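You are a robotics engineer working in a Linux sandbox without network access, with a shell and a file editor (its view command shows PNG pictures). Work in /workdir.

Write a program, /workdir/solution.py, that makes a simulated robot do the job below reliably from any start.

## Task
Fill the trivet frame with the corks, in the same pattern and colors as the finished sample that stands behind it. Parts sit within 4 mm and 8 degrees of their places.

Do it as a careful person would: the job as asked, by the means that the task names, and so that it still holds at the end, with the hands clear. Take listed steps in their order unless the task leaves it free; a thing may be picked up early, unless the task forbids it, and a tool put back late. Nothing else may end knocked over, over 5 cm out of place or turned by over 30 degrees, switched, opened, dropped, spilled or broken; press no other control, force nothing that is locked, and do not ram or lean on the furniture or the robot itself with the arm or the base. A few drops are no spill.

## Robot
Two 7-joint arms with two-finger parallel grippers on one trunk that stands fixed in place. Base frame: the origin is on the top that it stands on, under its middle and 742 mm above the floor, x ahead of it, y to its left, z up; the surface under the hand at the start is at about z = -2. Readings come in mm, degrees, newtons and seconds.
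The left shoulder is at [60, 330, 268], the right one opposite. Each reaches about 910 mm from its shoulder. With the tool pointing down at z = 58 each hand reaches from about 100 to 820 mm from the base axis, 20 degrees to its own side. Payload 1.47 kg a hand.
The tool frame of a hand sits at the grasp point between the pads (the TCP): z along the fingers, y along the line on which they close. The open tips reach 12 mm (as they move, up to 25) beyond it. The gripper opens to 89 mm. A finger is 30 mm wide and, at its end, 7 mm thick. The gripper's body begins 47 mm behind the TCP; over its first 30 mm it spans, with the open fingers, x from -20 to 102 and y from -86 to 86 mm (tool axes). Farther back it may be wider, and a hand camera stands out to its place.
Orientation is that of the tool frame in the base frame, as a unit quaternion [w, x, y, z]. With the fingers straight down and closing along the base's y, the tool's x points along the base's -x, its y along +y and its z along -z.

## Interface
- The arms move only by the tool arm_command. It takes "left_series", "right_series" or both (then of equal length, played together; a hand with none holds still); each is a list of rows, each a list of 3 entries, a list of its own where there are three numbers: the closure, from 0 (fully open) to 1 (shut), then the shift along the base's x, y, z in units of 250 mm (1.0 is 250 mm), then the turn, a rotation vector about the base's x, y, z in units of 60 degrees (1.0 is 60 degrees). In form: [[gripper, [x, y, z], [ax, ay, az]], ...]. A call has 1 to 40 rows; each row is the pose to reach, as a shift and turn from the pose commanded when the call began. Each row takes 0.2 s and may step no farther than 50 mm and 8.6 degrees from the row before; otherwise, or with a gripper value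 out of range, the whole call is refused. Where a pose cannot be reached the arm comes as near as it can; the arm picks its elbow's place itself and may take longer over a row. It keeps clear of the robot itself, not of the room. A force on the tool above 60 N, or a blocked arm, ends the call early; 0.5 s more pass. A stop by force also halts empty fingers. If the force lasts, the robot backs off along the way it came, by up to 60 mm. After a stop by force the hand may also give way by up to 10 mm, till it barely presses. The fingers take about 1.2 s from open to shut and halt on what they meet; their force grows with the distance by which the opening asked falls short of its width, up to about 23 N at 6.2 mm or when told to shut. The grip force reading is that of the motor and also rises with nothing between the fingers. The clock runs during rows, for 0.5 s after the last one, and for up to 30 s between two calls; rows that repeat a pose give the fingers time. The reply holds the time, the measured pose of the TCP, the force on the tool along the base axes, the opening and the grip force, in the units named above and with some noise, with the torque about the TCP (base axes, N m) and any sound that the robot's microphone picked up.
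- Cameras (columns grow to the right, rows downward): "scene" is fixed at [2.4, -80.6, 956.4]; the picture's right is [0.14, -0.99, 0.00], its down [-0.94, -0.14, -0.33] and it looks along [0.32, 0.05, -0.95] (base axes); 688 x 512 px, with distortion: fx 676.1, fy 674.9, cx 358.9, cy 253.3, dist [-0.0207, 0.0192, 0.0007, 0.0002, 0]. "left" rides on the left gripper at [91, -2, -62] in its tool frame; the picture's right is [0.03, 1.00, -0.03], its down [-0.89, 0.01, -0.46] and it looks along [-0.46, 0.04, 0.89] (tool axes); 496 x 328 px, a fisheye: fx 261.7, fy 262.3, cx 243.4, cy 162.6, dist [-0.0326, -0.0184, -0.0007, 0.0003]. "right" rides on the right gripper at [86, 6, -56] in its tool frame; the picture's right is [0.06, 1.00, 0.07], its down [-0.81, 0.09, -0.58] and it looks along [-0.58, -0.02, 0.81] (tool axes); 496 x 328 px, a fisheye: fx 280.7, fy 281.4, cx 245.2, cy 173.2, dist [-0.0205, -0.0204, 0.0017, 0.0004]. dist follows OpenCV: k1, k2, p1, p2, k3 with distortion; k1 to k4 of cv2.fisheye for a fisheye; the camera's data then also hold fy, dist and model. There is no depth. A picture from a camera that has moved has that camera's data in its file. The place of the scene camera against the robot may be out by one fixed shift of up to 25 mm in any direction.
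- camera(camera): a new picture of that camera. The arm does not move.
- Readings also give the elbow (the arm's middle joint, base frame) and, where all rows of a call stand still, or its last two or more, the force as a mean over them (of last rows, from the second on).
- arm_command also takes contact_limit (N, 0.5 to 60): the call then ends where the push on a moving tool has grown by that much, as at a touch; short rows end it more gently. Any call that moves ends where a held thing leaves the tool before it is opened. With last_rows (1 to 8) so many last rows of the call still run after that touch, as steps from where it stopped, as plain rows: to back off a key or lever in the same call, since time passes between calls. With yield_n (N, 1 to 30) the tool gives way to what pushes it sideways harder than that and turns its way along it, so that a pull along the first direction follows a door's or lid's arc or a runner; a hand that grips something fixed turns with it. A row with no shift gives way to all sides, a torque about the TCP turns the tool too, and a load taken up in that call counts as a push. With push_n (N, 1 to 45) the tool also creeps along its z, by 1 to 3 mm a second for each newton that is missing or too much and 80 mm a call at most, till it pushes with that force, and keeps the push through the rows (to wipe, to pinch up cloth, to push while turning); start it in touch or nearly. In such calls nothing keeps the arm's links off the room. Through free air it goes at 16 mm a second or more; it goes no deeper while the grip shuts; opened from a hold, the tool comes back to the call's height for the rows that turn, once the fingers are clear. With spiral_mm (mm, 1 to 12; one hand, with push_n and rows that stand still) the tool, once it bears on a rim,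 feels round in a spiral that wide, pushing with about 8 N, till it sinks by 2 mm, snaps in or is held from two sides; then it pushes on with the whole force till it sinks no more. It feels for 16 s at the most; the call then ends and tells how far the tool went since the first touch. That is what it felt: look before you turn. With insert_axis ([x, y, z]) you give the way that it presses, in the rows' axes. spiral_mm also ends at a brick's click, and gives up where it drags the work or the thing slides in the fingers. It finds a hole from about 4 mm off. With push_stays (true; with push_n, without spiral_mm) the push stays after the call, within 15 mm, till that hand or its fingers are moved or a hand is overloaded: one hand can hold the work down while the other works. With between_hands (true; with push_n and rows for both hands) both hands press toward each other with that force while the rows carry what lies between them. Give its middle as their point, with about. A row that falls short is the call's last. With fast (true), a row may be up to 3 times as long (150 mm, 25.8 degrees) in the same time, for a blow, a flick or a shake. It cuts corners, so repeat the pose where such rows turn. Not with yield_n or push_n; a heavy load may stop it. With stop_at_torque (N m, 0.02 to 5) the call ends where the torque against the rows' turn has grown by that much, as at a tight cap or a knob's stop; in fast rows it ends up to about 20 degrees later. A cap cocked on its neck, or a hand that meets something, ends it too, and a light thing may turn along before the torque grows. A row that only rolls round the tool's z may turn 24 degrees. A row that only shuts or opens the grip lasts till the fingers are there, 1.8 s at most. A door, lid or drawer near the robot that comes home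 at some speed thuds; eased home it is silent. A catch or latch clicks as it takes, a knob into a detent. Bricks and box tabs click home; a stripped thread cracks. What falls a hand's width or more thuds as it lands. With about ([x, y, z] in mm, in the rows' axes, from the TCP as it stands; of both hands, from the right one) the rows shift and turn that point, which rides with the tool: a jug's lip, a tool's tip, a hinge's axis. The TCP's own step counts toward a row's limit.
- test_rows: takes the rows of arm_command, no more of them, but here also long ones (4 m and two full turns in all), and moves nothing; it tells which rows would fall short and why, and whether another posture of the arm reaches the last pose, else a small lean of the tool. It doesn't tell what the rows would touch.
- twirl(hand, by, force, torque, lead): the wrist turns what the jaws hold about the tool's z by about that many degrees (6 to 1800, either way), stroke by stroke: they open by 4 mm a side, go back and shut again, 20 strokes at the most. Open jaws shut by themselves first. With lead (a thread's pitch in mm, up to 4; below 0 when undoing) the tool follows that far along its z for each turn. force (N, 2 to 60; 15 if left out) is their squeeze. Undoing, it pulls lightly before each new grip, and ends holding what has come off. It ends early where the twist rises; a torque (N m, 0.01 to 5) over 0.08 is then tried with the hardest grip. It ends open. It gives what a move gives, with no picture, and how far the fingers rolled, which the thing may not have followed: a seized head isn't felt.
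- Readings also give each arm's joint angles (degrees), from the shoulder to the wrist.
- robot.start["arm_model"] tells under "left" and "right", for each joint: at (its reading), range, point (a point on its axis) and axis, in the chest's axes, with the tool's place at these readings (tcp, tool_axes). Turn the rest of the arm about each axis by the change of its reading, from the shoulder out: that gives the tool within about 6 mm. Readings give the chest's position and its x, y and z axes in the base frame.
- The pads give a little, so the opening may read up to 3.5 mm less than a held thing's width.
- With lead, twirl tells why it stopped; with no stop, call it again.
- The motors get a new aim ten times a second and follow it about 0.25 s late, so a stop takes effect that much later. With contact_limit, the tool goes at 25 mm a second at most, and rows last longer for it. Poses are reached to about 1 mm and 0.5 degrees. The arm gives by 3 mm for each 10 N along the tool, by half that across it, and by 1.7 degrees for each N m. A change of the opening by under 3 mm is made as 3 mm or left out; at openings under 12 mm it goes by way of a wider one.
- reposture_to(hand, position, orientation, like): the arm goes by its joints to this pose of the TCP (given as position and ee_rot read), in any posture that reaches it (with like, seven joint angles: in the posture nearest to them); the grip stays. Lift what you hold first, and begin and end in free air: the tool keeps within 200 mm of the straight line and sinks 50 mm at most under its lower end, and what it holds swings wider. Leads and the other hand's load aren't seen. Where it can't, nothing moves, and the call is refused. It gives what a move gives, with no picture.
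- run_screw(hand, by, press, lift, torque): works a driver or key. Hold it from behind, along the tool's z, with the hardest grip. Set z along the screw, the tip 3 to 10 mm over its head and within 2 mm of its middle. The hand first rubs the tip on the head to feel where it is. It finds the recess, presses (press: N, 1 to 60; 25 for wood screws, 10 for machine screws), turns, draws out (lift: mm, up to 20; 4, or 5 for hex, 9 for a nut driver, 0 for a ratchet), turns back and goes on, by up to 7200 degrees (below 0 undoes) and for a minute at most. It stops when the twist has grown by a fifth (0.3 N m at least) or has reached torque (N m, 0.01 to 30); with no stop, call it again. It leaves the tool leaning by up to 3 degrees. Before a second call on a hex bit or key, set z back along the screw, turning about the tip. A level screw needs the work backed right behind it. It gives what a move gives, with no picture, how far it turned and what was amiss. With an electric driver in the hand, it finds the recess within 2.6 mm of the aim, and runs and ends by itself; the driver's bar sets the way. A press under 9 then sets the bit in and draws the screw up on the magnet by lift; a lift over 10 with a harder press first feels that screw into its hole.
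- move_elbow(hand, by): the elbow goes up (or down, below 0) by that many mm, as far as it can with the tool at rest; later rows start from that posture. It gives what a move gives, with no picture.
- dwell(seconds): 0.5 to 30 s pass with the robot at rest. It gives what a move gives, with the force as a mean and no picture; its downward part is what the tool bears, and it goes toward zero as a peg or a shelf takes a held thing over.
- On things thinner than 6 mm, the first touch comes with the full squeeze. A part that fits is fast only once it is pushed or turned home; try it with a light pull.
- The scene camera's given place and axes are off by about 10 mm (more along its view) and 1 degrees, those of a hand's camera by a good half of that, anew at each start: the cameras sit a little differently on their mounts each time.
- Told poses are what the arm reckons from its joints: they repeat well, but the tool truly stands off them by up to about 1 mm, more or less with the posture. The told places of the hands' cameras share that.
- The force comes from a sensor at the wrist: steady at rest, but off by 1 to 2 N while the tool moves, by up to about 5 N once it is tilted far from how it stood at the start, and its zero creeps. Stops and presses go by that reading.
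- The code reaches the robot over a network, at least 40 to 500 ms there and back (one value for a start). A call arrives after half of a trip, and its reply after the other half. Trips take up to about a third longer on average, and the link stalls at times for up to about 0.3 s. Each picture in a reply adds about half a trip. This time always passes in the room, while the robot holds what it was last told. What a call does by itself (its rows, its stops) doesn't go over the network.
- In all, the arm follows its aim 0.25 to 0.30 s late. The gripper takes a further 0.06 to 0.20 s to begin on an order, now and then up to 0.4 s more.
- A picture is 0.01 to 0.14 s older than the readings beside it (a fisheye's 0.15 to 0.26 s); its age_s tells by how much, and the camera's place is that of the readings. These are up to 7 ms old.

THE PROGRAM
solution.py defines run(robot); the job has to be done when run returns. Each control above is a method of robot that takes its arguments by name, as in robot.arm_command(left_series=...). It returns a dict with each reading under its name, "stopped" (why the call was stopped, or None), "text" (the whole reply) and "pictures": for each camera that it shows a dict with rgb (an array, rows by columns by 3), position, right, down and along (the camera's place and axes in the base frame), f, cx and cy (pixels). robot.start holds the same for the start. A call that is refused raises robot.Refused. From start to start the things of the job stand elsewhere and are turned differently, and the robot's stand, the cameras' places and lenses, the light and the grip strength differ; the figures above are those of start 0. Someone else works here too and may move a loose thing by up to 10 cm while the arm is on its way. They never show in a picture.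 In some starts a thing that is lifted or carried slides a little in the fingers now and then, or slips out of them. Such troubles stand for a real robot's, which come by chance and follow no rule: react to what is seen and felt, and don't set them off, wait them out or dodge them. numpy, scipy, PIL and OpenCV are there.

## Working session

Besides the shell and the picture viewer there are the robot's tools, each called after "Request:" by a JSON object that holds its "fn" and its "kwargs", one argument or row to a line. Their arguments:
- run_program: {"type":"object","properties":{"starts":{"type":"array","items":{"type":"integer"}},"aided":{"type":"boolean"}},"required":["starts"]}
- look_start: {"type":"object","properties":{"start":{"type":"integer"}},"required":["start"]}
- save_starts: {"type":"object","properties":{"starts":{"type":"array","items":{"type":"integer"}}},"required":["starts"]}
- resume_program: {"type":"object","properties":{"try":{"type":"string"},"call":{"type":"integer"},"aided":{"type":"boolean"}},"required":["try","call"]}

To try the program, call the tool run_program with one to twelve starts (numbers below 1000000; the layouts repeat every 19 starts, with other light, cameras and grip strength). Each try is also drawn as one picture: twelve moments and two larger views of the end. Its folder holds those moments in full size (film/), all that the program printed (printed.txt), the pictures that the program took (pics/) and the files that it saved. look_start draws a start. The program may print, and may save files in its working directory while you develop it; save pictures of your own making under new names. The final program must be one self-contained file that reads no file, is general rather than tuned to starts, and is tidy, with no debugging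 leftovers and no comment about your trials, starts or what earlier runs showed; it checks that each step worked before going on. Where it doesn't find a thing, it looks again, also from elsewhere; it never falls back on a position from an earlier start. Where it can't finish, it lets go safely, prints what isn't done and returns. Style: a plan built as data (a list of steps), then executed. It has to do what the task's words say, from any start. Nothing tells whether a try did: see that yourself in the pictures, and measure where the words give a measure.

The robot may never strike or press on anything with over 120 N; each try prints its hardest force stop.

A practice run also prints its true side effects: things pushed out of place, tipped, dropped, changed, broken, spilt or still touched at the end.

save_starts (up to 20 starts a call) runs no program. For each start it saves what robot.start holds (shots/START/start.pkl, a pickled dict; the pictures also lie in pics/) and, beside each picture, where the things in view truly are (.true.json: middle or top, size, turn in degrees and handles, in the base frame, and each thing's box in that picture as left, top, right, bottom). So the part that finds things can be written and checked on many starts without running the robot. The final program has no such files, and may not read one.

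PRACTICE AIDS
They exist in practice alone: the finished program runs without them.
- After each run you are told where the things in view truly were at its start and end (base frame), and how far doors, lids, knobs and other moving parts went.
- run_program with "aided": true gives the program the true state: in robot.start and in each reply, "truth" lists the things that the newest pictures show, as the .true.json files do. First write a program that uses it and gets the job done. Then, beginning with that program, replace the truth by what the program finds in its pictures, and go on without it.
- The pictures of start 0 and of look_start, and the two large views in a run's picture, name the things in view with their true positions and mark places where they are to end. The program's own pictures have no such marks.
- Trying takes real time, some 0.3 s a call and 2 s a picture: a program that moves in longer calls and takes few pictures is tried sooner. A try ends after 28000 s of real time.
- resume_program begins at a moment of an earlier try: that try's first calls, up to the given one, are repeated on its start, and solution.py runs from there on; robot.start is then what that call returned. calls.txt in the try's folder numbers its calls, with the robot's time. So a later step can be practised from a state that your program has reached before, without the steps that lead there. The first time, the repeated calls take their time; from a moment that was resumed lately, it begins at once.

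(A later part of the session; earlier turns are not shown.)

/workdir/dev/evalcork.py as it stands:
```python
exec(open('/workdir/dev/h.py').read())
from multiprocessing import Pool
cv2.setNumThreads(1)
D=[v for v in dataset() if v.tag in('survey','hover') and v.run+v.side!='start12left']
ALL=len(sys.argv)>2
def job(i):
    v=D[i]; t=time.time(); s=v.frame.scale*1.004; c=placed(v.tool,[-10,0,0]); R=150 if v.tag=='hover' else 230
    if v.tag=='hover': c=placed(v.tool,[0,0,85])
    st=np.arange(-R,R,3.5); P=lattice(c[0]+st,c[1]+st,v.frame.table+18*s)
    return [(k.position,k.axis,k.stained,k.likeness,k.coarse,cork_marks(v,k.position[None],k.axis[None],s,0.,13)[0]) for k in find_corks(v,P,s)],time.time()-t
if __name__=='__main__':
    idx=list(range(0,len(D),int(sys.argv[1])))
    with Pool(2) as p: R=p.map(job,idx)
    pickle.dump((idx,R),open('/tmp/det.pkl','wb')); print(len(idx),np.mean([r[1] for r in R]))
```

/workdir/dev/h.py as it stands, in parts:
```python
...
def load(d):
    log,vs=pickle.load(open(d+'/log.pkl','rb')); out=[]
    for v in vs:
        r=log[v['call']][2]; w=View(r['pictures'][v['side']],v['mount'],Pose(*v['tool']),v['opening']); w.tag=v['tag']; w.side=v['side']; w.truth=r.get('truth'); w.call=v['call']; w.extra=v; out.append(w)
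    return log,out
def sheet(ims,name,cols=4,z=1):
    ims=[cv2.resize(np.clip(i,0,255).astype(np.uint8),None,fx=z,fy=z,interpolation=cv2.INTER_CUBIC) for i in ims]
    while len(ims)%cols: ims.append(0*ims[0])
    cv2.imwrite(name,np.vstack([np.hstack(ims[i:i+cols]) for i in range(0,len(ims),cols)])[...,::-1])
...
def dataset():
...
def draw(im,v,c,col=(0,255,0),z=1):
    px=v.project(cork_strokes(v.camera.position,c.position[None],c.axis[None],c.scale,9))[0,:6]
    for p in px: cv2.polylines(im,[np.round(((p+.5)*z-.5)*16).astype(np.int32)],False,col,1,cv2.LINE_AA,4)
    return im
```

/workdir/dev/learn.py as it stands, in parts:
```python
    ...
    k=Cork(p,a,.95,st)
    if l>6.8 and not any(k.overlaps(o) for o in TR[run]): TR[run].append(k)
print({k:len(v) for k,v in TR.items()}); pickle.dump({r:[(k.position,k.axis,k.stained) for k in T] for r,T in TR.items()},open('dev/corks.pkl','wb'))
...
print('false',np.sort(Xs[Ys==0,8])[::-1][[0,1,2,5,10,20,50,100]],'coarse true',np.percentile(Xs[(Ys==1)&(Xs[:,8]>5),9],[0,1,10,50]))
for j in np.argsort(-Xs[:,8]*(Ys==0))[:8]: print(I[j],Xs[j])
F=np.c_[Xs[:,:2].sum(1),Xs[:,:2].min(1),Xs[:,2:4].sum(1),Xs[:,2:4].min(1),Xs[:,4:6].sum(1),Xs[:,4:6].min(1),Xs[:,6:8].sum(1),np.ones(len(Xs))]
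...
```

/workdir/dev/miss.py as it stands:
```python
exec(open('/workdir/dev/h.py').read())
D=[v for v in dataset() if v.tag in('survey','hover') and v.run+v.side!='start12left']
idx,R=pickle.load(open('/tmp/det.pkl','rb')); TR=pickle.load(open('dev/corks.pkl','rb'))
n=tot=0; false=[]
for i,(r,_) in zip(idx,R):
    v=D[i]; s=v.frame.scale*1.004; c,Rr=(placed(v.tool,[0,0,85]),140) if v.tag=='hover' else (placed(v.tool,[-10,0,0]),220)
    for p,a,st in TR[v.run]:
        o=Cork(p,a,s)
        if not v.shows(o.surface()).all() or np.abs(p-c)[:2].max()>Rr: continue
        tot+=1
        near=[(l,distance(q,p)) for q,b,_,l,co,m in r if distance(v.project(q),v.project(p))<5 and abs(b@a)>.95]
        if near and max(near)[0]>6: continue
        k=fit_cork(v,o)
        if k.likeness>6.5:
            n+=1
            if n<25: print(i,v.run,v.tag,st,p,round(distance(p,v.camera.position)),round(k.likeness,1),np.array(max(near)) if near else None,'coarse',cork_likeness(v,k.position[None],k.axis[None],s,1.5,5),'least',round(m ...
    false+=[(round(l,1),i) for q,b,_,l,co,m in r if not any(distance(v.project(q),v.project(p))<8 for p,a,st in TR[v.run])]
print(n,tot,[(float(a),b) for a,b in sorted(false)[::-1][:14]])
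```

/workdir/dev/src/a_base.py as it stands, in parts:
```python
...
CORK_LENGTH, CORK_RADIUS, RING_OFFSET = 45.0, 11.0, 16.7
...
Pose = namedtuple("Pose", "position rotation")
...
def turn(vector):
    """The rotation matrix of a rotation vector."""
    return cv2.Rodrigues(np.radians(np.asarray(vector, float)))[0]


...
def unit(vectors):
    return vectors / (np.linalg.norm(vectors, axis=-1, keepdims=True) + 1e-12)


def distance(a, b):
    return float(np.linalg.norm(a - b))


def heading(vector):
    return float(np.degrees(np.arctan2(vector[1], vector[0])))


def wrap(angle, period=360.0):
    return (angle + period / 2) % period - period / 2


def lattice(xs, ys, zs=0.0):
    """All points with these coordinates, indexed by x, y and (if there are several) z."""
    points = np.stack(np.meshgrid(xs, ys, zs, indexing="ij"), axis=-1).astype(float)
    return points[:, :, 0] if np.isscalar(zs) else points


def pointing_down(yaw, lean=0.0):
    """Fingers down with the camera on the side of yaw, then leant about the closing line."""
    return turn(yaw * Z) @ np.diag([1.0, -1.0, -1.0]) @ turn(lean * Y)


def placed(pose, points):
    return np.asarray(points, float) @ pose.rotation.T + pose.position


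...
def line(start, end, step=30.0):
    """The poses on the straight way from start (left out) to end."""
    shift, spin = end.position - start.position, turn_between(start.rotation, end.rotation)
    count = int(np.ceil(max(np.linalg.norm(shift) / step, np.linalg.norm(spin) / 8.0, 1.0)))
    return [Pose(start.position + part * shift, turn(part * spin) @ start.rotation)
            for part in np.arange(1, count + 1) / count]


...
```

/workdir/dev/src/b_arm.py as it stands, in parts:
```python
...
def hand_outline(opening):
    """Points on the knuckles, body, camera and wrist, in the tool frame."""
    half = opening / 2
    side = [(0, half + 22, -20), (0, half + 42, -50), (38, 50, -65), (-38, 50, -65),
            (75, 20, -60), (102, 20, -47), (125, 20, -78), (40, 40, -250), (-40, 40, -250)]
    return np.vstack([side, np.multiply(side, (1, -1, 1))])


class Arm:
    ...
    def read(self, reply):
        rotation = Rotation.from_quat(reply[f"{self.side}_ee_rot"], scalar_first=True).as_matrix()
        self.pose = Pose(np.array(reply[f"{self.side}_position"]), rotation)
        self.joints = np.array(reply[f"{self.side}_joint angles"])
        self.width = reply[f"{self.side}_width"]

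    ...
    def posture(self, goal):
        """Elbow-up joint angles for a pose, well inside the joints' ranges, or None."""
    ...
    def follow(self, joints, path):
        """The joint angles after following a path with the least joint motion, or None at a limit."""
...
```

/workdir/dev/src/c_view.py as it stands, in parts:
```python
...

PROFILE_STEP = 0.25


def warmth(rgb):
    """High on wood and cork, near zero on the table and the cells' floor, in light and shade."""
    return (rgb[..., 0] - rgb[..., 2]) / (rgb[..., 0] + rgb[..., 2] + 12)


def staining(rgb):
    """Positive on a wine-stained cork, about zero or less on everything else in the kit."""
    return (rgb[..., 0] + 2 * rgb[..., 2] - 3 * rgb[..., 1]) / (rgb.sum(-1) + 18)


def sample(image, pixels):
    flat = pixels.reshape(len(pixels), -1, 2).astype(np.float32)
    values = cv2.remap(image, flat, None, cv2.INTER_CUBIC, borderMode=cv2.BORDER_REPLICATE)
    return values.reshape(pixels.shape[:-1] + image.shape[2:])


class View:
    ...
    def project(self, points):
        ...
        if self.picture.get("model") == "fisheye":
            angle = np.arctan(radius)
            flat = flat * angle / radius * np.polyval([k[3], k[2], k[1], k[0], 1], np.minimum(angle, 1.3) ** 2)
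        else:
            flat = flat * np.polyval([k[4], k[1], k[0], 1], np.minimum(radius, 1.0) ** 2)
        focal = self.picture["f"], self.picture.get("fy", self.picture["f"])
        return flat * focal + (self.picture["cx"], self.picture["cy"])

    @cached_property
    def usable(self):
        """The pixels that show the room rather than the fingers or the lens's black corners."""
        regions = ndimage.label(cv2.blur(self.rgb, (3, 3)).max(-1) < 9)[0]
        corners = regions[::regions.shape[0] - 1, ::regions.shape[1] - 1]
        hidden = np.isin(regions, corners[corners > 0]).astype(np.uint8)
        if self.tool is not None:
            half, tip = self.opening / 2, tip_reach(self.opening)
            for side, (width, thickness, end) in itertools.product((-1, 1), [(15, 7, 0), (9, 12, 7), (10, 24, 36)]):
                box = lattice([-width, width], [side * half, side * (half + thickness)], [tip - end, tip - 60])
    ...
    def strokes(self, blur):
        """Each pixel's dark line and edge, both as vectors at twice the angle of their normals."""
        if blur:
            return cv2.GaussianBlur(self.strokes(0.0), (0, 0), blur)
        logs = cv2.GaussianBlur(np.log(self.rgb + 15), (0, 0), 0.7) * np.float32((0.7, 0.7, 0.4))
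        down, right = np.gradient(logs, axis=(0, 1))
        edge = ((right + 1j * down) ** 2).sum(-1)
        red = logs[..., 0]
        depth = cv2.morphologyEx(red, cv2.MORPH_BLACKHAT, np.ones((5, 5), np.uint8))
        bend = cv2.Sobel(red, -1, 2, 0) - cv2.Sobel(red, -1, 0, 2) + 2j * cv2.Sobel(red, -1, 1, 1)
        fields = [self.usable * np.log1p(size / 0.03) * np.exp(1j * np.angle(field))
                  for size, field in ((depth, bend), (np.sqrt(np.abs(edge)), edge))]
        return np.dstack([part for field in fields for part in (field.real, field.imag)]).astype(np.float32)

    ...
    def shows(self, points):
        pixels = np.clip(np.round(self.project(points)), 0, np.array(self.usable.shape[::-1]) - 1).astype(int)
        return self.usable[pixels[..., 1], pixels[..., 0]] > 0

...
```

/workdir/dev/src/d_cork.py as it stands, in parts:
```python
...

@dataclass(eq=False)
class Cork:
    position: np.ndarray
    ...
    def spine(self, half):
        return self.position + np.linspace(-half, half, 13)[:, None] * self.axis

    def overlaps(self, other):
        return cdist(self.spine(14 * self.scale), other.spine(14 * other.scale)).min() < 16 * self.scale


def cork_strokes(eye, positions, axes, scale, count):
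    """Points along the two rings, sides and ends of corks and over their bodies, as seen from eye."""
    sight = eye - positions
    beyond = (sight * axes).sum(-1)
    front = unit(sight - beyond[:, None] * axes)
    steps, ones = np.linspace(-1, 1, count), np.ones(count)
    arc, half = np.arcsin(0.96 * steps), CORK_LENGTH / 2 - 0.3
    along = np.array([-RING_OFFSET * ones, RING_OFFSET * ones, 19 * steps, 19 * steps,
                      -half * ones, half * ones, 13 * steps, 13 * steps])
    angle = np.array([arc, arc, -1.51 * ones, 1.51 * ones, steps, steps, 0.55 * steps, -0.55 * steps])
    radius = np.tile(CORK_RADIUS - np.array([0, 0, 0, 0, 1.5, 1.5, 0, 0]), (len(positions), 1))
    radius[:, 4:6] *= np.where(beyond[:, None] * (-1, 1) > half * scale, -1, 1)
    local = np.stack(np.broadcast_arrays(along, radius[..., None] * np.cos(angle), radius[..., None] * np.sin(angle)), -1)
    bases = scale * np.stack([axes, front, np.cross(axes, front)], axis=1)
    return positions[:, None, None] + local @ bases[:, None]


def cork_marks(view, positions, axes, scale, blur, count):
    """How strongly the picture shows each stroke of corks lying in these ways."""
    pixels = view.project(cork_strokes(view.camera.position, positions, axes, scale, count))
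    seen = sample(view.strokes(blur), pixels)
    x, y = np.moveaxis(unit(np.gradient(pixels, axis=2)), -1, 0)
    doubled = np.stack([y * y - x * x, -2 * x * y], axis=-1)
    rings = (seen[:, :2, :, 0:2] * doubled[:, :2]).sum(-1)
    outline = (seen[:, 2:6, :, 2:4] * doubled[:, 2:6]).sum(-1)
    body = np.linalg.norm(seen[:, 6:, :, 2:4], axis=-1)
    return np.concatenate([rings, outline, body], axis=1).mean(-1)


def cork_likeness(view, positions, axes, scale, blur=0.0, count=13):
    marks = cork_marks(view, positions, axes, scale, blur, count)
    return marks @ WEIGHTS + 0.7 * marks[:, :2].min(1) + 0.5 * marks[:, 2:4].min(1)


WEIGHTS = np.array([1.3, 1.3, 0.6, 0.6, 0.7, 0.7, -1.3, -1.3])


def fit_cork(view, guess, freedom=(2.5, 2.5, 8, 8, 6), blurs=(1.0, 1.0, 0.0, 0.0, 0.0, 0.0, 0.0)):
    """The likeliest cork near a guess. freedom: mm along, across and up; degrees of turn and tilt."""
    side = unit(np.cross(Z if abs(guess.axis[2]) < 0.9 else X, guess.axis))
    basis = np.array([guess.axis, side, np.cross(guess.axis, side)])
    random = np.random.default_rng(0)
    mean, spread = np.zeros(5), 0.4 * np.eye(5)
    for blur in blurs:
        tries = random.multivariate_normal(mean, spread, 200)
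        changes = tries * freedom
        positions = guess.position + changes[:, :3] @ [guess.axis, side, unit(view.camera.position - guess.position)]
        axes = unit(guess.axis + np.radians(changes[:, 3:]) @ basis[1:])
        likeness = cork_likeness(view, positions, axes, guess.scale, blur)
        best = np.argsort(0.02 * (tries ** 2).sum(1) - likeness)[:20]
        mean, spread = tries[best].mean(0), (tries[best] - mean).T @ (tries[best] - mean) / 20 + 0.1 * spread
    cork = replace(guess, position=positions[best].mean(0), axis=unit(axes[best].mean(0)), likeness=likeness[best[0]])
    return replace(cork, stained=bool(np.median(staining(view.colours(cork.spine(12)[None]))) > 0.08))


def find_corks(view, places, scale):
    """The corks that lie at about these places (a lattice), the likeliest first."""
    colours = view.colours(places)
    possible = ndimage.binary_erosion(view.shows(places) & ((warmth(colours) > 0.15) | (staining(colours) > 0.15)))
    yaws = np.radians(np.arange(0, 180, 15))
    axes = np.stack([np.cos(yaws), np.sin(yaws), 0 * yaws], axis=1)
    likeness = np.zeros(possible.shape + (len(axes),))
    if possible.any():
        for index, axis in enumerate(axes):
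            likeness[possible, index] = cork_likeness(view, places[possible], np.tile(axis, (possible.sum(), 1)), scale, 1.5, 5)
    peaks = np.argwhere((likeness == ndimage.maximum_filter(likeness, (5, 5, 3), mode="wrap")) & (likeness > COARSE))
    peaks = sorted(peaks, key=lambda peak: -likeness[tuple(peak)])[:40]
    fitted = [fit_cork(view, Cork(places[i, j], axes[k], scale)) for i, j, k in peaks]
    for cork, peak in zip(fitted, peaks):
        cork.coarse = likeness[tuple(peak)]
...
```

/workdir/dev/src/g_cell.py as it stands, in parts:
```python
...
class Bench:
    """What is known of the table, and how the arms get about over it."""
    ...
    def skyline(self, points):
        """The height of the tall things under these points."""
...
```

```bash
cd /workdir && python - <<'E'
p='/workdir/dev/src/d_cork.py'; s=open(p).read()
a=s.index("def cork_marks"); 
s=s[:a]+'''def cork_likeness(view, positions, axes, scale, blur=0.0, count=13):
    """How well the picture shows two dark rings, an outline and an even body for each of these corks."""
    pixels = view.project(cork_strokes(view.camera.position, positions, axes, scale, count))
    seen = sample(view.strokes(blur), pixels)
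    x, y = np.moveaxis(unit(np.gradient(pixels, axis=2)), -1, 0)
    doubled = np.stack([y * y - x * x, -2 * x * y], axis=-1)
    rings = (seen[:, :2, :, :2] * doubled[:, :2]).sum(-1).mean(-1)
    sides, ends = np.split((seen[:, 2:6, :, 2:] * doubled[:, 2:6]).sum(-1).mean(-1), 2, axis=1)
    body = np.linalg.norm(seen[:, 6:, :, 2:], axis=-1).mean((1, 2))
    return (1.2 * rings.sum(1) + 0.5 * rings.min(1) + 0.7 * sides.sum(1) + 0.5 * sides.min(1)
            + 0.7 * ends.sum(1) - 2.0 * body)


def fit_cork(view, guess, freedom=(2.5, 2.5, 6.0, 10.0, 7.0)):
    """The likeliest cork near a guess; freedom is in mm along, across and in depth, then turn and tilt."""
    side = unit(np.cross(Z if abs(guess.axis[2]) < 0.9 else X, guess.axis))
    shifts = np.array([guess.axis, side, unit(view.camera.position - guess.position)])
    turns = np.radians([side, np.cross(guess.axis, side)])
    random = np.random.default_rng(0)
    mean, spread = np.zeros(5), 0.4 * np.eye(5)
    for blur in [1.0] * 3 + [0.0] * 6:
        tries = random.multivariate_normal(mean, spread, 200)
        positions = guess.position + (tries * freedom)[:, :3] @ shifts
        axes = unit(guess.axis + (tries * freedom)[:, 3:] @ turns)
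        likeness = cork_likeness(view, positions, axes, guess.scale, blur)
        best = np.argsort(0.08 * (tries ** 2).sum(1) - likeness)[:20]
        spread = (tries[best] - mean).T @ (tries[best] - mean) / len(best)
        mean = tries[best].mean(0)
    cork = Cork(positions[best].mean(0), unit(axes[best].mean(0)), guess.scale)
    colour = np.median(view.colours(cork.spine(12.0)), axis=0)
    cork.stained = bool(staining(colour) > STAINED)
    cork.likeness = float(likeness[best[0]]) if cork.stained or warmth(colour) > WARM else 0.0
    return cork


def find_corks(view, height, scale, wanted):
    """The corks whose middles lie at about this height, at places that pass the test wanted."""
    places = view.ground(height)
    colours = view.colours(places)
    possible = ((warmth(colours) > WARM) | (staining(colours) > STAINED)) & view.shows(places) & wanted(places)
    possible &= np.linalg.norm(places - view.camera.position, axis=-1) < 1.8 * (view.camera.position[2] - height)
    if not possible.any():
        return []
    axes = [turn(yaw * Z) @ X for yaw in range(0, 180, 12)]
    likeness = np.zeros(possible.shape + (len(axes),))
    for index, axis in enumerate(axes):
        likeness[possible, index] = cork_likeness(view, places[possible], np.tile(axis, (possible.sum(), 1)), scale, 1.5, 5)
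    peaks = np.argwhere((likeness == ndimage.maximum_filter(likeness, 3, mode="wrap")) & (likeness > 1.0))
    peaks = sorted(peaks, key=lambda peak: -likeness[tuple(peak)])[:50]
    return distinct([fit_cork(view, Cork(places[i, j], axes[k], scale)) for i, j, k in peaks])


def distinct(corks):
    """The likely ones of these corks; of several in one place, the likeliest."""
    kept = []
    for cork in sorted(corks, key=lambda cork: -cork.likeness):
        if cork.likeness > LIKELY and not any(cork.overlaps(other) for other in kept):
            kept.append(cork)
    return kept


'''
s=s.replace("@dataclass(eq=False)\nclass Cork","LIKELY = 4.0\n\n\n@dataclass(eq=False)\nclass Cork")
open(p,'w').write(s)
p='/workdir/dev/src/c_view.py'; s=open(p).read()
s=s.replace("PROFILE_STEP = 0.25","PROFILE_STEP = 0.25\nWARM, STAINED = 0.2, 0.08")
s=s.replace('''    @cached_property
    def usable''','''    def ground(self, height):
        """A lattice of points at this height, about three pixels apart in the picture."""
        angles = lattice(np.arange(-1.0, 1.0, 0.011), np.arange(-0.66, 0.66, 0.011))
        radius = np.linalg.norm(angles, axis=-1, keepdims=True)
        rays = (angles * np.sinc(radius / np.pi) + np.cos(radius) * Z) @ self.camera.rotation.T
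        return self.camera.position + rays * (height - self.camera.position[2]) / np.minimum(rays[..., 2:], -0.01)

    @cached_property
    def usable''')
open(p,'w').write(s)
p='/workdir/dev/evalcork.py'; s=open(p).read()
a=s.index("    return [(k.pos"); b=s.index("if __name")
s=s[:a]+"    return [(k.position,k.axis,k.stained,k.likeness,warmth(np.median(v.colours(k.spine(12.)),axis=0)),np.zeros(8)) for k in find_corks(v,v.frame.table+18*s,s,lambda p:np.abs(p-c)[...,:2].max(-1)<R)],time.time()-t\n"+s[b:]
open(p,'w').write(s)
p='/workdir/dev/learn.py'; s=open(p).read()
s=s[:s.index("F=np.c_")].replace("if l>6.8 and","if l>5.8 and")
open(p,'w').write(s)
E
export OMP_NUM_THREADS=1 OPENBLAS_NUM_THREADS=1; python dev/evalcork.py 1; python dev/learn.py; python dev/miss.py
```

```text
214 1.308331983111729
{'start13': 17, 'start16': 17, 'start4': 18, 'start0': 18, 'start10': 18, 'start2': 19, 'start3': 18, 'start5': 17, 'start6': 17, 'start7': 17, 'start8': 18, 'start9': 17, 'start1': 18, 'start11': 19, 'start12': 16, 'start14': 19, 'start15': 18, 'start17': 17, 'start18': 18}
0 0 0 146 [0.   7.46 9.44]
0 0 0.4 70 [0.   0.   9.03]
0 200 0 169 [0.   0.   7.69]
0 200 0.4 33 [0.   4.16 6.56]
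0 200 0.7 1 [0. 0. 0.]
0 260 0 189 [0.   0.   5.63]
0 260 0.4 62 [0.  0.  4.1]
0 260 0.7 6 [0. 0. 0.]
1 0 0 143 [7.   8.06 9.76]
1 0 0.4 75 [7.48 8.13 9.89]
1 200 0 156 [6.03 7.17 9.06]
1 200 0.4 40 [0.   6.25 8.89]
1 200 0.7 3 [5.73 6.13 8.15]
1 260 0 165 [0.   5.5  7.94]
1 260 0.4 45 [0.   1.94 7.61]
1 260 0.7 2 [0.09 0.47 2.37]
false [9.09 8.91 8.8  7.08 5.96 5.17 4.69 4.32] coarse true [0.23 0.24 0.29 0.35]
(66, 'start5', array([295.88, 366.03,   6.89]), False) [0.   0.   0.   0.   0.   0.   0.   0.   9.09 0.39]
(79, 'start6', array([314.96, 296.03,   4.25]), False) [0.   0.   0.   0.   0.   0.   0.   0.   8.91 0.34]
(29, 'start10', array([373.47, 406.44,   2.28]), False) [0.  0.  0.  0.  0.  0.  0.  0.  8.8 0.4]
(188, 'start17', array([176.55, 527.76,   6.48]), False) [0.   0.   0.   0.   0.   0.   0.   0.   7.69 0.43]
(200, 'start18', array([225.05, 508.47,   4.1 ]), False) [0.   0.   0.   0.   0.   0.   0.   0.   7.45 0.31]
(28, 'start10', array([543.03, 383.05,   6.18]), False) [0.   0.   0.   0.   0.   0.   0.   0.   7.08 0.37]
(30, 'start10', array([491.32, 390.25,   3.42]), False) [0.   0.   0.   0.   0.   0.   0.   0.   7.06 0.38]
(89, 'start7', array([482.78, 404.52,  12.89]), False) [0.   0.   0.   0.   0.   0.   0.   0.   6.68 0.36]
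16 start0 survey False [393. 266.  17.] 312 6.6 None coarse [1.78] least 0.33 6
28 start10 survey False [529. 312.  13.] 365 6.6 [5.77 4.51] coarse [2.22] least 0.35 9
41 start2 survey False [295. 391.  10.] 268 6.8 [5.52 8.11] coarse [1.8] least 0.32 11
43 start2 hover False [283. 315.  10.] 207 7.8 [5.95 3.5 ] coarse [1.54] least 0.32 10
65 start5 survey False [403. 339.  15.] 255 7.8 None coarse [2.54] least 0.35 6
99 start8 survey False [345. 350.  14.] 315 6.6 [5.98 3.81] coarse [1.91] least 0.32 8
136 start1 hover True [308.27 -86.78   8.56] 169 7.5 None coarse [4.44] least 0.3 5
138 start11 survey False [522. 187.  15.] 242 7.3 None coarse [2.65] least 0.39 10
138 start11 survey False [484.99 203.73   2.51] 243 6.5 None coarse [2.64] least 0.39 10
142 start11 hover False [484.99 203.73   2.51] 168 6.6 None coarse [2.78] least 0.4 5
159 start14 survey False [304.64 398.28   6.15] 275 6.7 None coarse [2.33] least 0.42 10
200 start18 survey False [198.86 434.81  12.88] 330 7.9 None coarse [1.63] least 0.31 9
12 1254 [(5.8, 186), (5.7, 188), (5.5, 77), (5.4, 63), (5.3, 55), (5.3, 9), (5.2, 195), (5.1, 210), (5.1, 209), (5.1, 152), (5.1, 145), (5.1, 41), (5.0, 120), (5.0, 11)]
```

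```bash
cd /workdir && cat > /tmp/t.py <<'E'
exec(open('/workdir/dev/h.py').read())
D=[v for v in dataset() if v.tag in('survey','hover') and v.run+v.side!='start12left']
idx,R=pickle.load(open('/tmp/det.pkl','rb')); ims=[]
for i,p in [(66,(295,366,7)),(79,(315,296,4)),(29,(373,406,2)),(142,(480,200,10)),(65,(403,339,15)),(138,(522,187,15))]:
    v=D[i]; p=np.array(p); s=v.frame.scale*1.004
    q=min(R[i][0],key=lambda r:distance(r[0],p)); t=min(v.truth,key=lambda t:distance(np.array(t['centre']),p))
    k=fit_cork(v,Cork(np.array(t['centre']),turn(t['yaw']*Z)[:,0],s),(1,1,1,3,2))
    print(q[0],q[1],q[3],'|',k.position,k.axis,k.likeness)
    c=(v.project(k.position)+.5)*4
    for kk in (None,Cork(q[0],q[1],s)):
        im=cv2.resize(np.clip(v.rgb*1.3,0,255).astype(np.uint8),None,fx=4,fy=4,interpolation=cv2.INTER_CUBIC)
        if kk: draw(im,v,kk,z=4)
        ims.append(cv2.getRectSubPix(im,(360,300),(float(c[0]),float(c[1]))))
sheet(ims,'/tmp/a.png',4)
E
python /tmp/t.py
```

```text
[295.88 366.03   6.89] [0.21 0.97 0.12] 9.085920708204611 | [295.02 360.42  14.98] [0.19 0.98 0.  ] 8.568605831822666
[314.96 296.03   4.25] [0.29 0.95 0.11] 8.906154818721921 | [314.17 290.38  11.85] [0.29 0.96 0.01] 7.778839059226998
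[373.47 406.44   2.28] [0.13 0.98 0.15] 8.79892168053428 | [374.49 401.17  12.2 ] [ 0.12  0.99 -0.01] 8.143906836816617
[479.04 192.74  10.84] [-0.35  0.93 -0.13] 7.1860515253901625 | [476.8  196.91  17.97] [-0.35  0.93  0.  ] 6.8057062113375375
[411.39 337.6   12.83] [0.18 0.98 0.07] 5.902898304514826 | [404.1  338.34  14.14] [0.18 0.98 0.04] 7.505865116176521
[529.23 186.95  14.2 ] [0.12 0.99 0.11] 4.979859549921697 | [522.7  185.92  15.08] [ 0.13  0.99 -0.02] 7.3029718208102405
```

View /tmp/a.png

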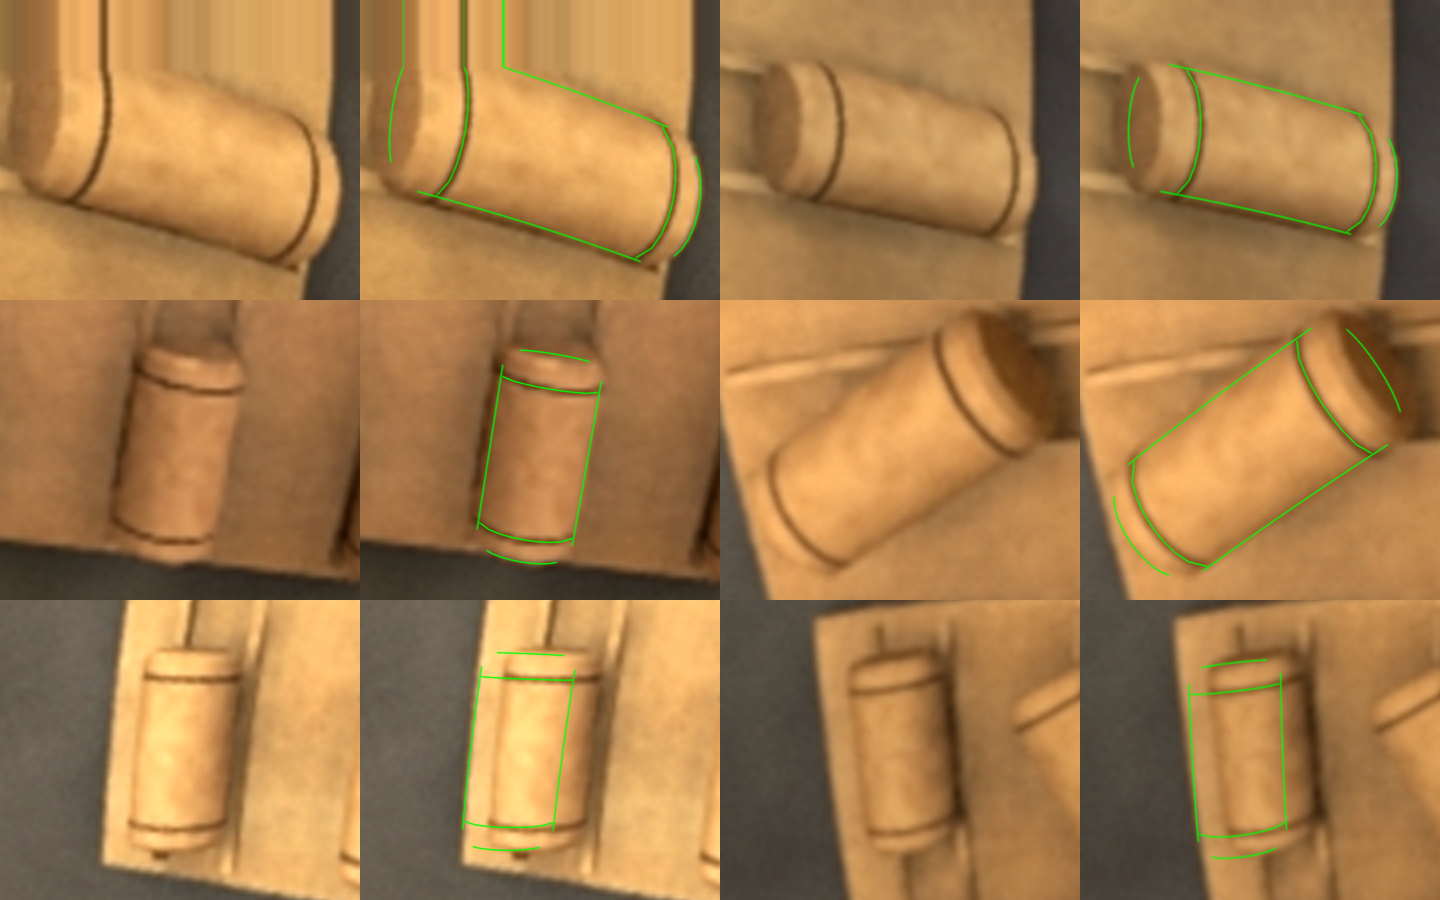

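```bash
cd /workdir && python - <<'E'
p='/workdir/dev/src/d_cork.py'; s=open(p).read()
a=s.index("    sight = eye - positions"); b=s.index("def cork_likeness")
s=s[:a]+'''    steps, ones = np.linspace(-1, 1, count), np.ones(count)
    arc, end = np.arcsin(0.96 * steps), CORK_LENGTH / 2 - 0.3
    along = np.array([-RING_OFFSET * ones, RING_OFFSET * ones, 19 * steps, 19 * steps,
                      -end * ones, end * ones, 13 * steps, 13 * steps])
    angle = np.array([arc, arc, -1.51 * ones, 1.51 * ones, steps, steps, 0.55 * steps, -0.55 * steps])
    radius = CORK_RADIUS - np.array([0, 0, 0, 0, 1.5, 1.5, 0, 0])[:, None]
    local = scale * np.stack([along, radius * np.cos(angle), radius * np.sin(angle)], axis=-1)
    sides = unit(np.cross(axes, eye - positions))
    return positions[:, None, None] + local @ np.stack([axes, np.cross(sides, axes), sides], axis=1)[:, None]


'''+s[b:]
open(p,'w').write(s)
p='/workdir/dev/src/c_view.py'; s=open(p).read()
s=s.replace('''        fields = [self.usable * np.log1p(size / 0.03) * np.exp(1j * np.angle(field))
                  for size, field in ((depth, bend), (np.sqrt(np.abs(edge)), edge))]''','''        slope = np.sqrt(np.abs(edge))
        fields = [self.usable * size * np.exp(1j * np.angle(field))
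                  for size, field in ((np.log1p(depth / 0.03), bend), (2.2 * slope / (slope + 0.05), edge))]''')
open(p,'w').write(s)
E
export OMP_NUM_THREADS=1 OPENBLAS_NUM_THREADS=1; python dev/evalcork.py 1; sed -i 's/\[:8\]: print(I\[j\],Xs\[j\])/[:4]: print(I[j],Xs[j,8])/' dev/learn.py; python dev/learn.py; python dev/miss.py
```

```text
214 1.1040893068937498
{'start13': 17, 'start16': 17, 'start4': 18, 'start0': 18, 'start10': 18, 'start2': 19, 'start3': 17, 'start5': 17, 'start6': 17, 'start7': 17, 'start8': 18, 'start9': 17, 'start1': 18, 'start11': 18, 'start12': 16, 'start14': 18, 'start15': 18, 'start17': 17, 'start18': 19}
0 0 0 143 [4.75 7.61 9.23]
0 0 0.4 68 [0.   0.   8.98]
0 200 0 167 [0.  5.9 7.6]
0 200 0.4 32 [0.   0.   4.98]
0 200 0.7 1 [0. 0. 0.]
0 260 0 185 [0.   0.   5.58]
0 260 0.4 63 [0. 0. 0.]
0 260 0.7 5 [0. 0. 0.]
1 0 0 145 [0.   6.83 8.62]
1 0 0.4 75 [0.   6.29 8.38]
1 200 0 156 [0.   5.93 7.41]
1 200 0.4 40 [0.   0.   6.98]
1 200 0.7 3 [0. 0. 0.]
1 260 0 165 [0.   1.67 6.  ]
1 260 0.4 46 [0.   0.   5.57]
1 260 0.7 2 [0. 0. 0.]
40 start2 survey False [386.32 284.92  -5.78] 332 6.5 None coarse [2.01] least 0.32 10
43 start2 hover False [283. 315.  10.] 207 7.5 None coarse [1.43] least 0.36 7
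43 start2 hover False [228. 323.  10.] 249 7.3 None coarse [1.49] least 0.36 7
68 start5 hover False [280. 286.  15.] 209 6.5 None coarse [1.31] least 0.39 6
138 start11 survey False [522. 187.  15.] 242 7.0 None coarse [2.53] least 0.39 9
200 start18 survey False [188.48 498.41  13.33] 344 6.9 None coarse [2.43] least 0.32 9
200 start18 survey False [198.82 434.79  12.83] 330 7.6 None coarse [1.47] least 0.32 9
204 start18 hover False [303. 449.  12.] 198 8.1 None coarse [1.56] least 0.37 6
8 1248 [(5.8, 188), (5.7, 54), (5.5, 204), (5.5, 81), (5.1, 186), (5.1, 63), (4.7, 11), (4.4, 7), (4.3, 78), (4.3, 10), (4.2, 152), (4.1, 83), (4.1, 41), (4.0, 153)]Traceback (most recent call last):
  File "/workdir/dev/learn.py", line 33, in <module>
    print('false',np.sort(Xs[Ys==0,8])[::-1][[0,1,2,5,10,20,50,100]],'coarse true',np.percentile(Xs[(Ys==1)&(Xs[:,8]>5),9],[0,1,10,50]))
                  ~~~~~~~~~~~~~~~~~~~~~~~~~~^^^^^^^^^^^^^^^^^^^^^^^^
IndexError: index 50 is out of bounds for axis 0 with size 39
```

```bash
cd /workdir && python - <<'E'
p='/workdir/dev/src/d_cork.py'; s=open(p).read()
a=s.index("    arc, end = np"); b=s.index("    local = scale")
s=s[:a]+'''    strokes = [[(sign * RING_OFFSET * ones, np.arcsin(0.96 * steps), CORK_RADIUS * ones),
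                (19 * steps, sign * 1.51 * ones, CORK_RADIUS * ones),
                (sign * (CORK_LENGTH / 2 - 0.3) * ones, steps, (CORK_RADIUS - 1.5) * ones),
                (sign * (CORK_LENGTH / 2 - 0.3) * ones, steps + np.pi, (CORK_RADIUS - 1.0) * ones),
                (13 * steps, sign * 0.55 * steps, CORK_RADIUS * ones)] for sign in (-1, 1)]
    along, angle, radius = np.transpose(strokes, (2, 1, 0, 3)).reshape(3, -1, count)
'''+s[b:]
a=s.index("    sides, ends = np.split"); b=s.index("def fit_cork")
s=s[:a]+'''    sides, near, far = np.split((seen[:, 2:8, :, 2:] * doubled[:, 2:8]).sum(-1).mean(-1), 3, axis=1)
    body = np.linalg.norm(seen[:, 8:, :, 2:], axis=-1).mean((1, 2))
    return (1.2 * rings.sum(1) + 0.5 * rings.min(1) + 0.7 * sides.sum(1) + 0.5 * sides.min(1)
            + 0.7 * np.maximum(near, far).sum(1) - 2.0 * body)


'''+s[b:]
open(p,'w').write(s)
E
sed -i 's/,20,50,100\]\]/,20]]/' dev/learn.py
export OMP_NUM_THREADS=1 OPENBLAS_NUM_THREADS=1; python dev/evalcork.py 1; python dev/learn.py; python dev/miss.py
```

```text
214 1.4276492150030404
{'start13': 17, 'start16': 17, 'start4': 18, 'start0': 18, 'start10': 18, 'start2': 19, 'start3': 17, 'start5': 17, 'start6': 17, 'start7': 17, 'start8': 18, 'start9': 17, 'start1': 18, 'start11': 18, 'start12': 16, 'start14': 18, 'start15': 18, 'start17': 17, 'start18': 18}
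0 0 0 142 [4.78 7.84 9.33]
0 0 0.4 68 [0.   0.   8.98]
0 200 0 167 [0.   5.97 7.82]
0 200 0.4 34 [0.   0.   5.37]
0 200 0.7 1 [0. 0. 0.]
0 260 0 188 [0.   0.   5.55]
0 260 0.4 61 [0. 0. 0.]
0 260 0.7 5 [0. 0. 0.]
1 0 0 143 [5.99 7.13 8.67]
1 0 0.4 75 [6.38 7.08 8.71]
1 200 0 156 [5.1  6.15 7.66]
1 200 0.4 41 [0.  0.  7.3]
1 200 0.7 2 [6.79 6.81 6.89]
1 260 0 163 [0.   4.94 6.41]
1 260 0.4 44 [0.   0.   6.19]
1 260 0.7 2 [0.08 0.4  2.02]
false [8.99 7.16 7.16 6.23 5.53 4.86] coarse true [0.23 0.24 0.29 0.35]
(79, 'start6', array([314.88, 295.64,   4.78]), False) 8.98678740473577
(53, 'start3', array([306.43, 285.19,   7.2 ]), False) 7.1618942336548805
(104, 'start8', array([443.24, 232.35,  10.58]), False) 7.155679864856456
(10, 'start4', array([229.26, 466.52,   4.55]), False) 6.574340103716388
40 start2 survey False [173.12 331.45  11.33] 355 6.5 None coarse [1.24] least 0.31 10
43 start2 hover False [283. 315.  10.] 207 7.5 None coarse [1.43] least 0.37 6
53 start3 survey False [205. 259.  17.] 300 6.7 None coarse [1.67] least 0.41 5
68 start5 hover False [280. 286.  15.] 209 6.9 None coarse [1.6] least 0.39 6
99 start8 survey False [345. 350.  14.] 315 6.5 [5.98 3.7 ] coarse [1.91] least 0.32 8
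200 start18 survey False [188.49 498.4   13.32] 344 6.9 None coarse [2.48] least 0.32 9
200 start18 survey False [198.8  434.8   12.84] 330 7.6 None coarse [1.48] least 0.32 9
7 1246 [(5.8, 188), (5.8, 54), (5.6, 81), (5.3, 63), (5.1, 186), (5.1, 103), (5.1, 49), (4.7, 80), (4.7, 39), (4.7, 11), (4.6, 78), (4.6, 55), (4.5, 41), (4.5, 4)]
```

```bash
cd /workdir && sed -i 's/^LIKELY = 4.0/LIKELY, CERTAIN = 5.0, 6.2/; s/cork.likeness = float(likeness\[best\[0\]\]) if/cork.likeness = float(likeness[best[0]] + cork.stained) if/' dev/src/d_cork.py; cat >> dev/h.py <<'E'
class FakeRobot:
    def __init__(s,n=0): s.start=pickle.load(open(f'/workdir/shots/{n}/start.pkl','rb'))
E
cat > /tmp/t.py <<'E'
exec(open('/workdir/dev/h.py').read())
b=Bench(FakeRobot()); a=b.arms[0]; print(a.limits.T); print(a.pivots)
t=time.time();n=0
for r in (110,130,150,175,200,225,250,275,300,650,700,750,800,850):
    row=[]
    for dy in (0,30,60,90,120,150,180):
        ok='  -'
        for lean in (0,10,-10,20,-20,30,-30,40,-40):
            R=pointing_down(dy,lean); p=a.shoulder*(1,1,0)+[r,0,19]; n+=1
            g=Pose(p-28*R[:,2],R); h=Pose(p-80*R[:,2],R)
            q=a.posture(h)
            if q is not None and a.follow(q,line(h,g)) is not None:
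                P=placed(g,hand_outline(56)); ok='%3d'%lean+('' if (P[:,2]>b.skyline(P)).all() else '!'); break
        row.append(ok)
    print(r,*row)
print((time.time()-t)/n)
TR=pickle.load(open('dev/corks.pkl','rb'))
for run,T in TR.items():
    o=[]
    for p,ax,st in T:
        d=(p-b.arms[int(st)].shoulder)[:2]
        if np.linalg.norm(d)<240: o.append('%d/%d'%(np.linalg.norm(d),abs(wrap(heading(ax)+90-heading(d),180))))
    print(run,len(T),*o)
E
python /tmp/t.py
```

```text
[[-175.  -45. -175.   -3. -175.  -95. -175.]
 [ 175.  118.  175.  181.  175.  178.  175.]]
[[ 60.1 330.1 267.8]
 [ 60.1 330.1 267.8]
 [ 88.7 315.5 559.1]
 [129.4 282.8 553.4]
 [403.2  64.1 575.8]
 [403.2  64.1 575.8]
 [462.5  16.4 478.9]]
110 -30 -30 -30  40!  30  30!  30!
130 -20 -20 -30  40  30  30  30
150 -20 -20 -30  40  30  20  20
175 -20 -20 -20  30  20  20  20
200 -10 -10 -20  20  20  10  20
225 -10 -10 -10  20  10  10  10
250   0   0   0   0   0   0   0
275   0   0   0   0   0   0   0
300   0   0   0   0   0   0   0
650   0   0   0   0   0   0   0
700   0   0   0   0   0   0 -10
750  20  20   -   -   - -20 -20
800  30  40   -   -   -   -   -
850   -   -   -   -   -   -   -
0.008031717742361673
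start13 17 217/60 203/58 225/38
start16 17 229/4 220/21 158/2
start4 18 218/37 162/30 213/48 120/42
start0 18 230/1 191/19 218/85 194/21 181/1
start10 18
start2 19 223/5 168/6 193/30 147/43 113/8
start3 17 205/32 221/57 161/42 196/70 127/56 108/82
start5 17 224/0 236/18 214/35 169/0 185/23 157/80 150/55 231/59
start6 17 237/22 194/27 239/44 221/7 204/9 152/36 172/7 149/16
start7 17 233/33 222/5
start8 18 234/27 187/33
start9 17 205/48
start1 18 203/86 220/9
start11 18
start12 16
start14 18 228/12
start15 18 212/25 164/33 214/50 121/48 184/63
start17 17 217/31 173/40 229/54 137/52
start18 18 218/20 211/43 173/27
```

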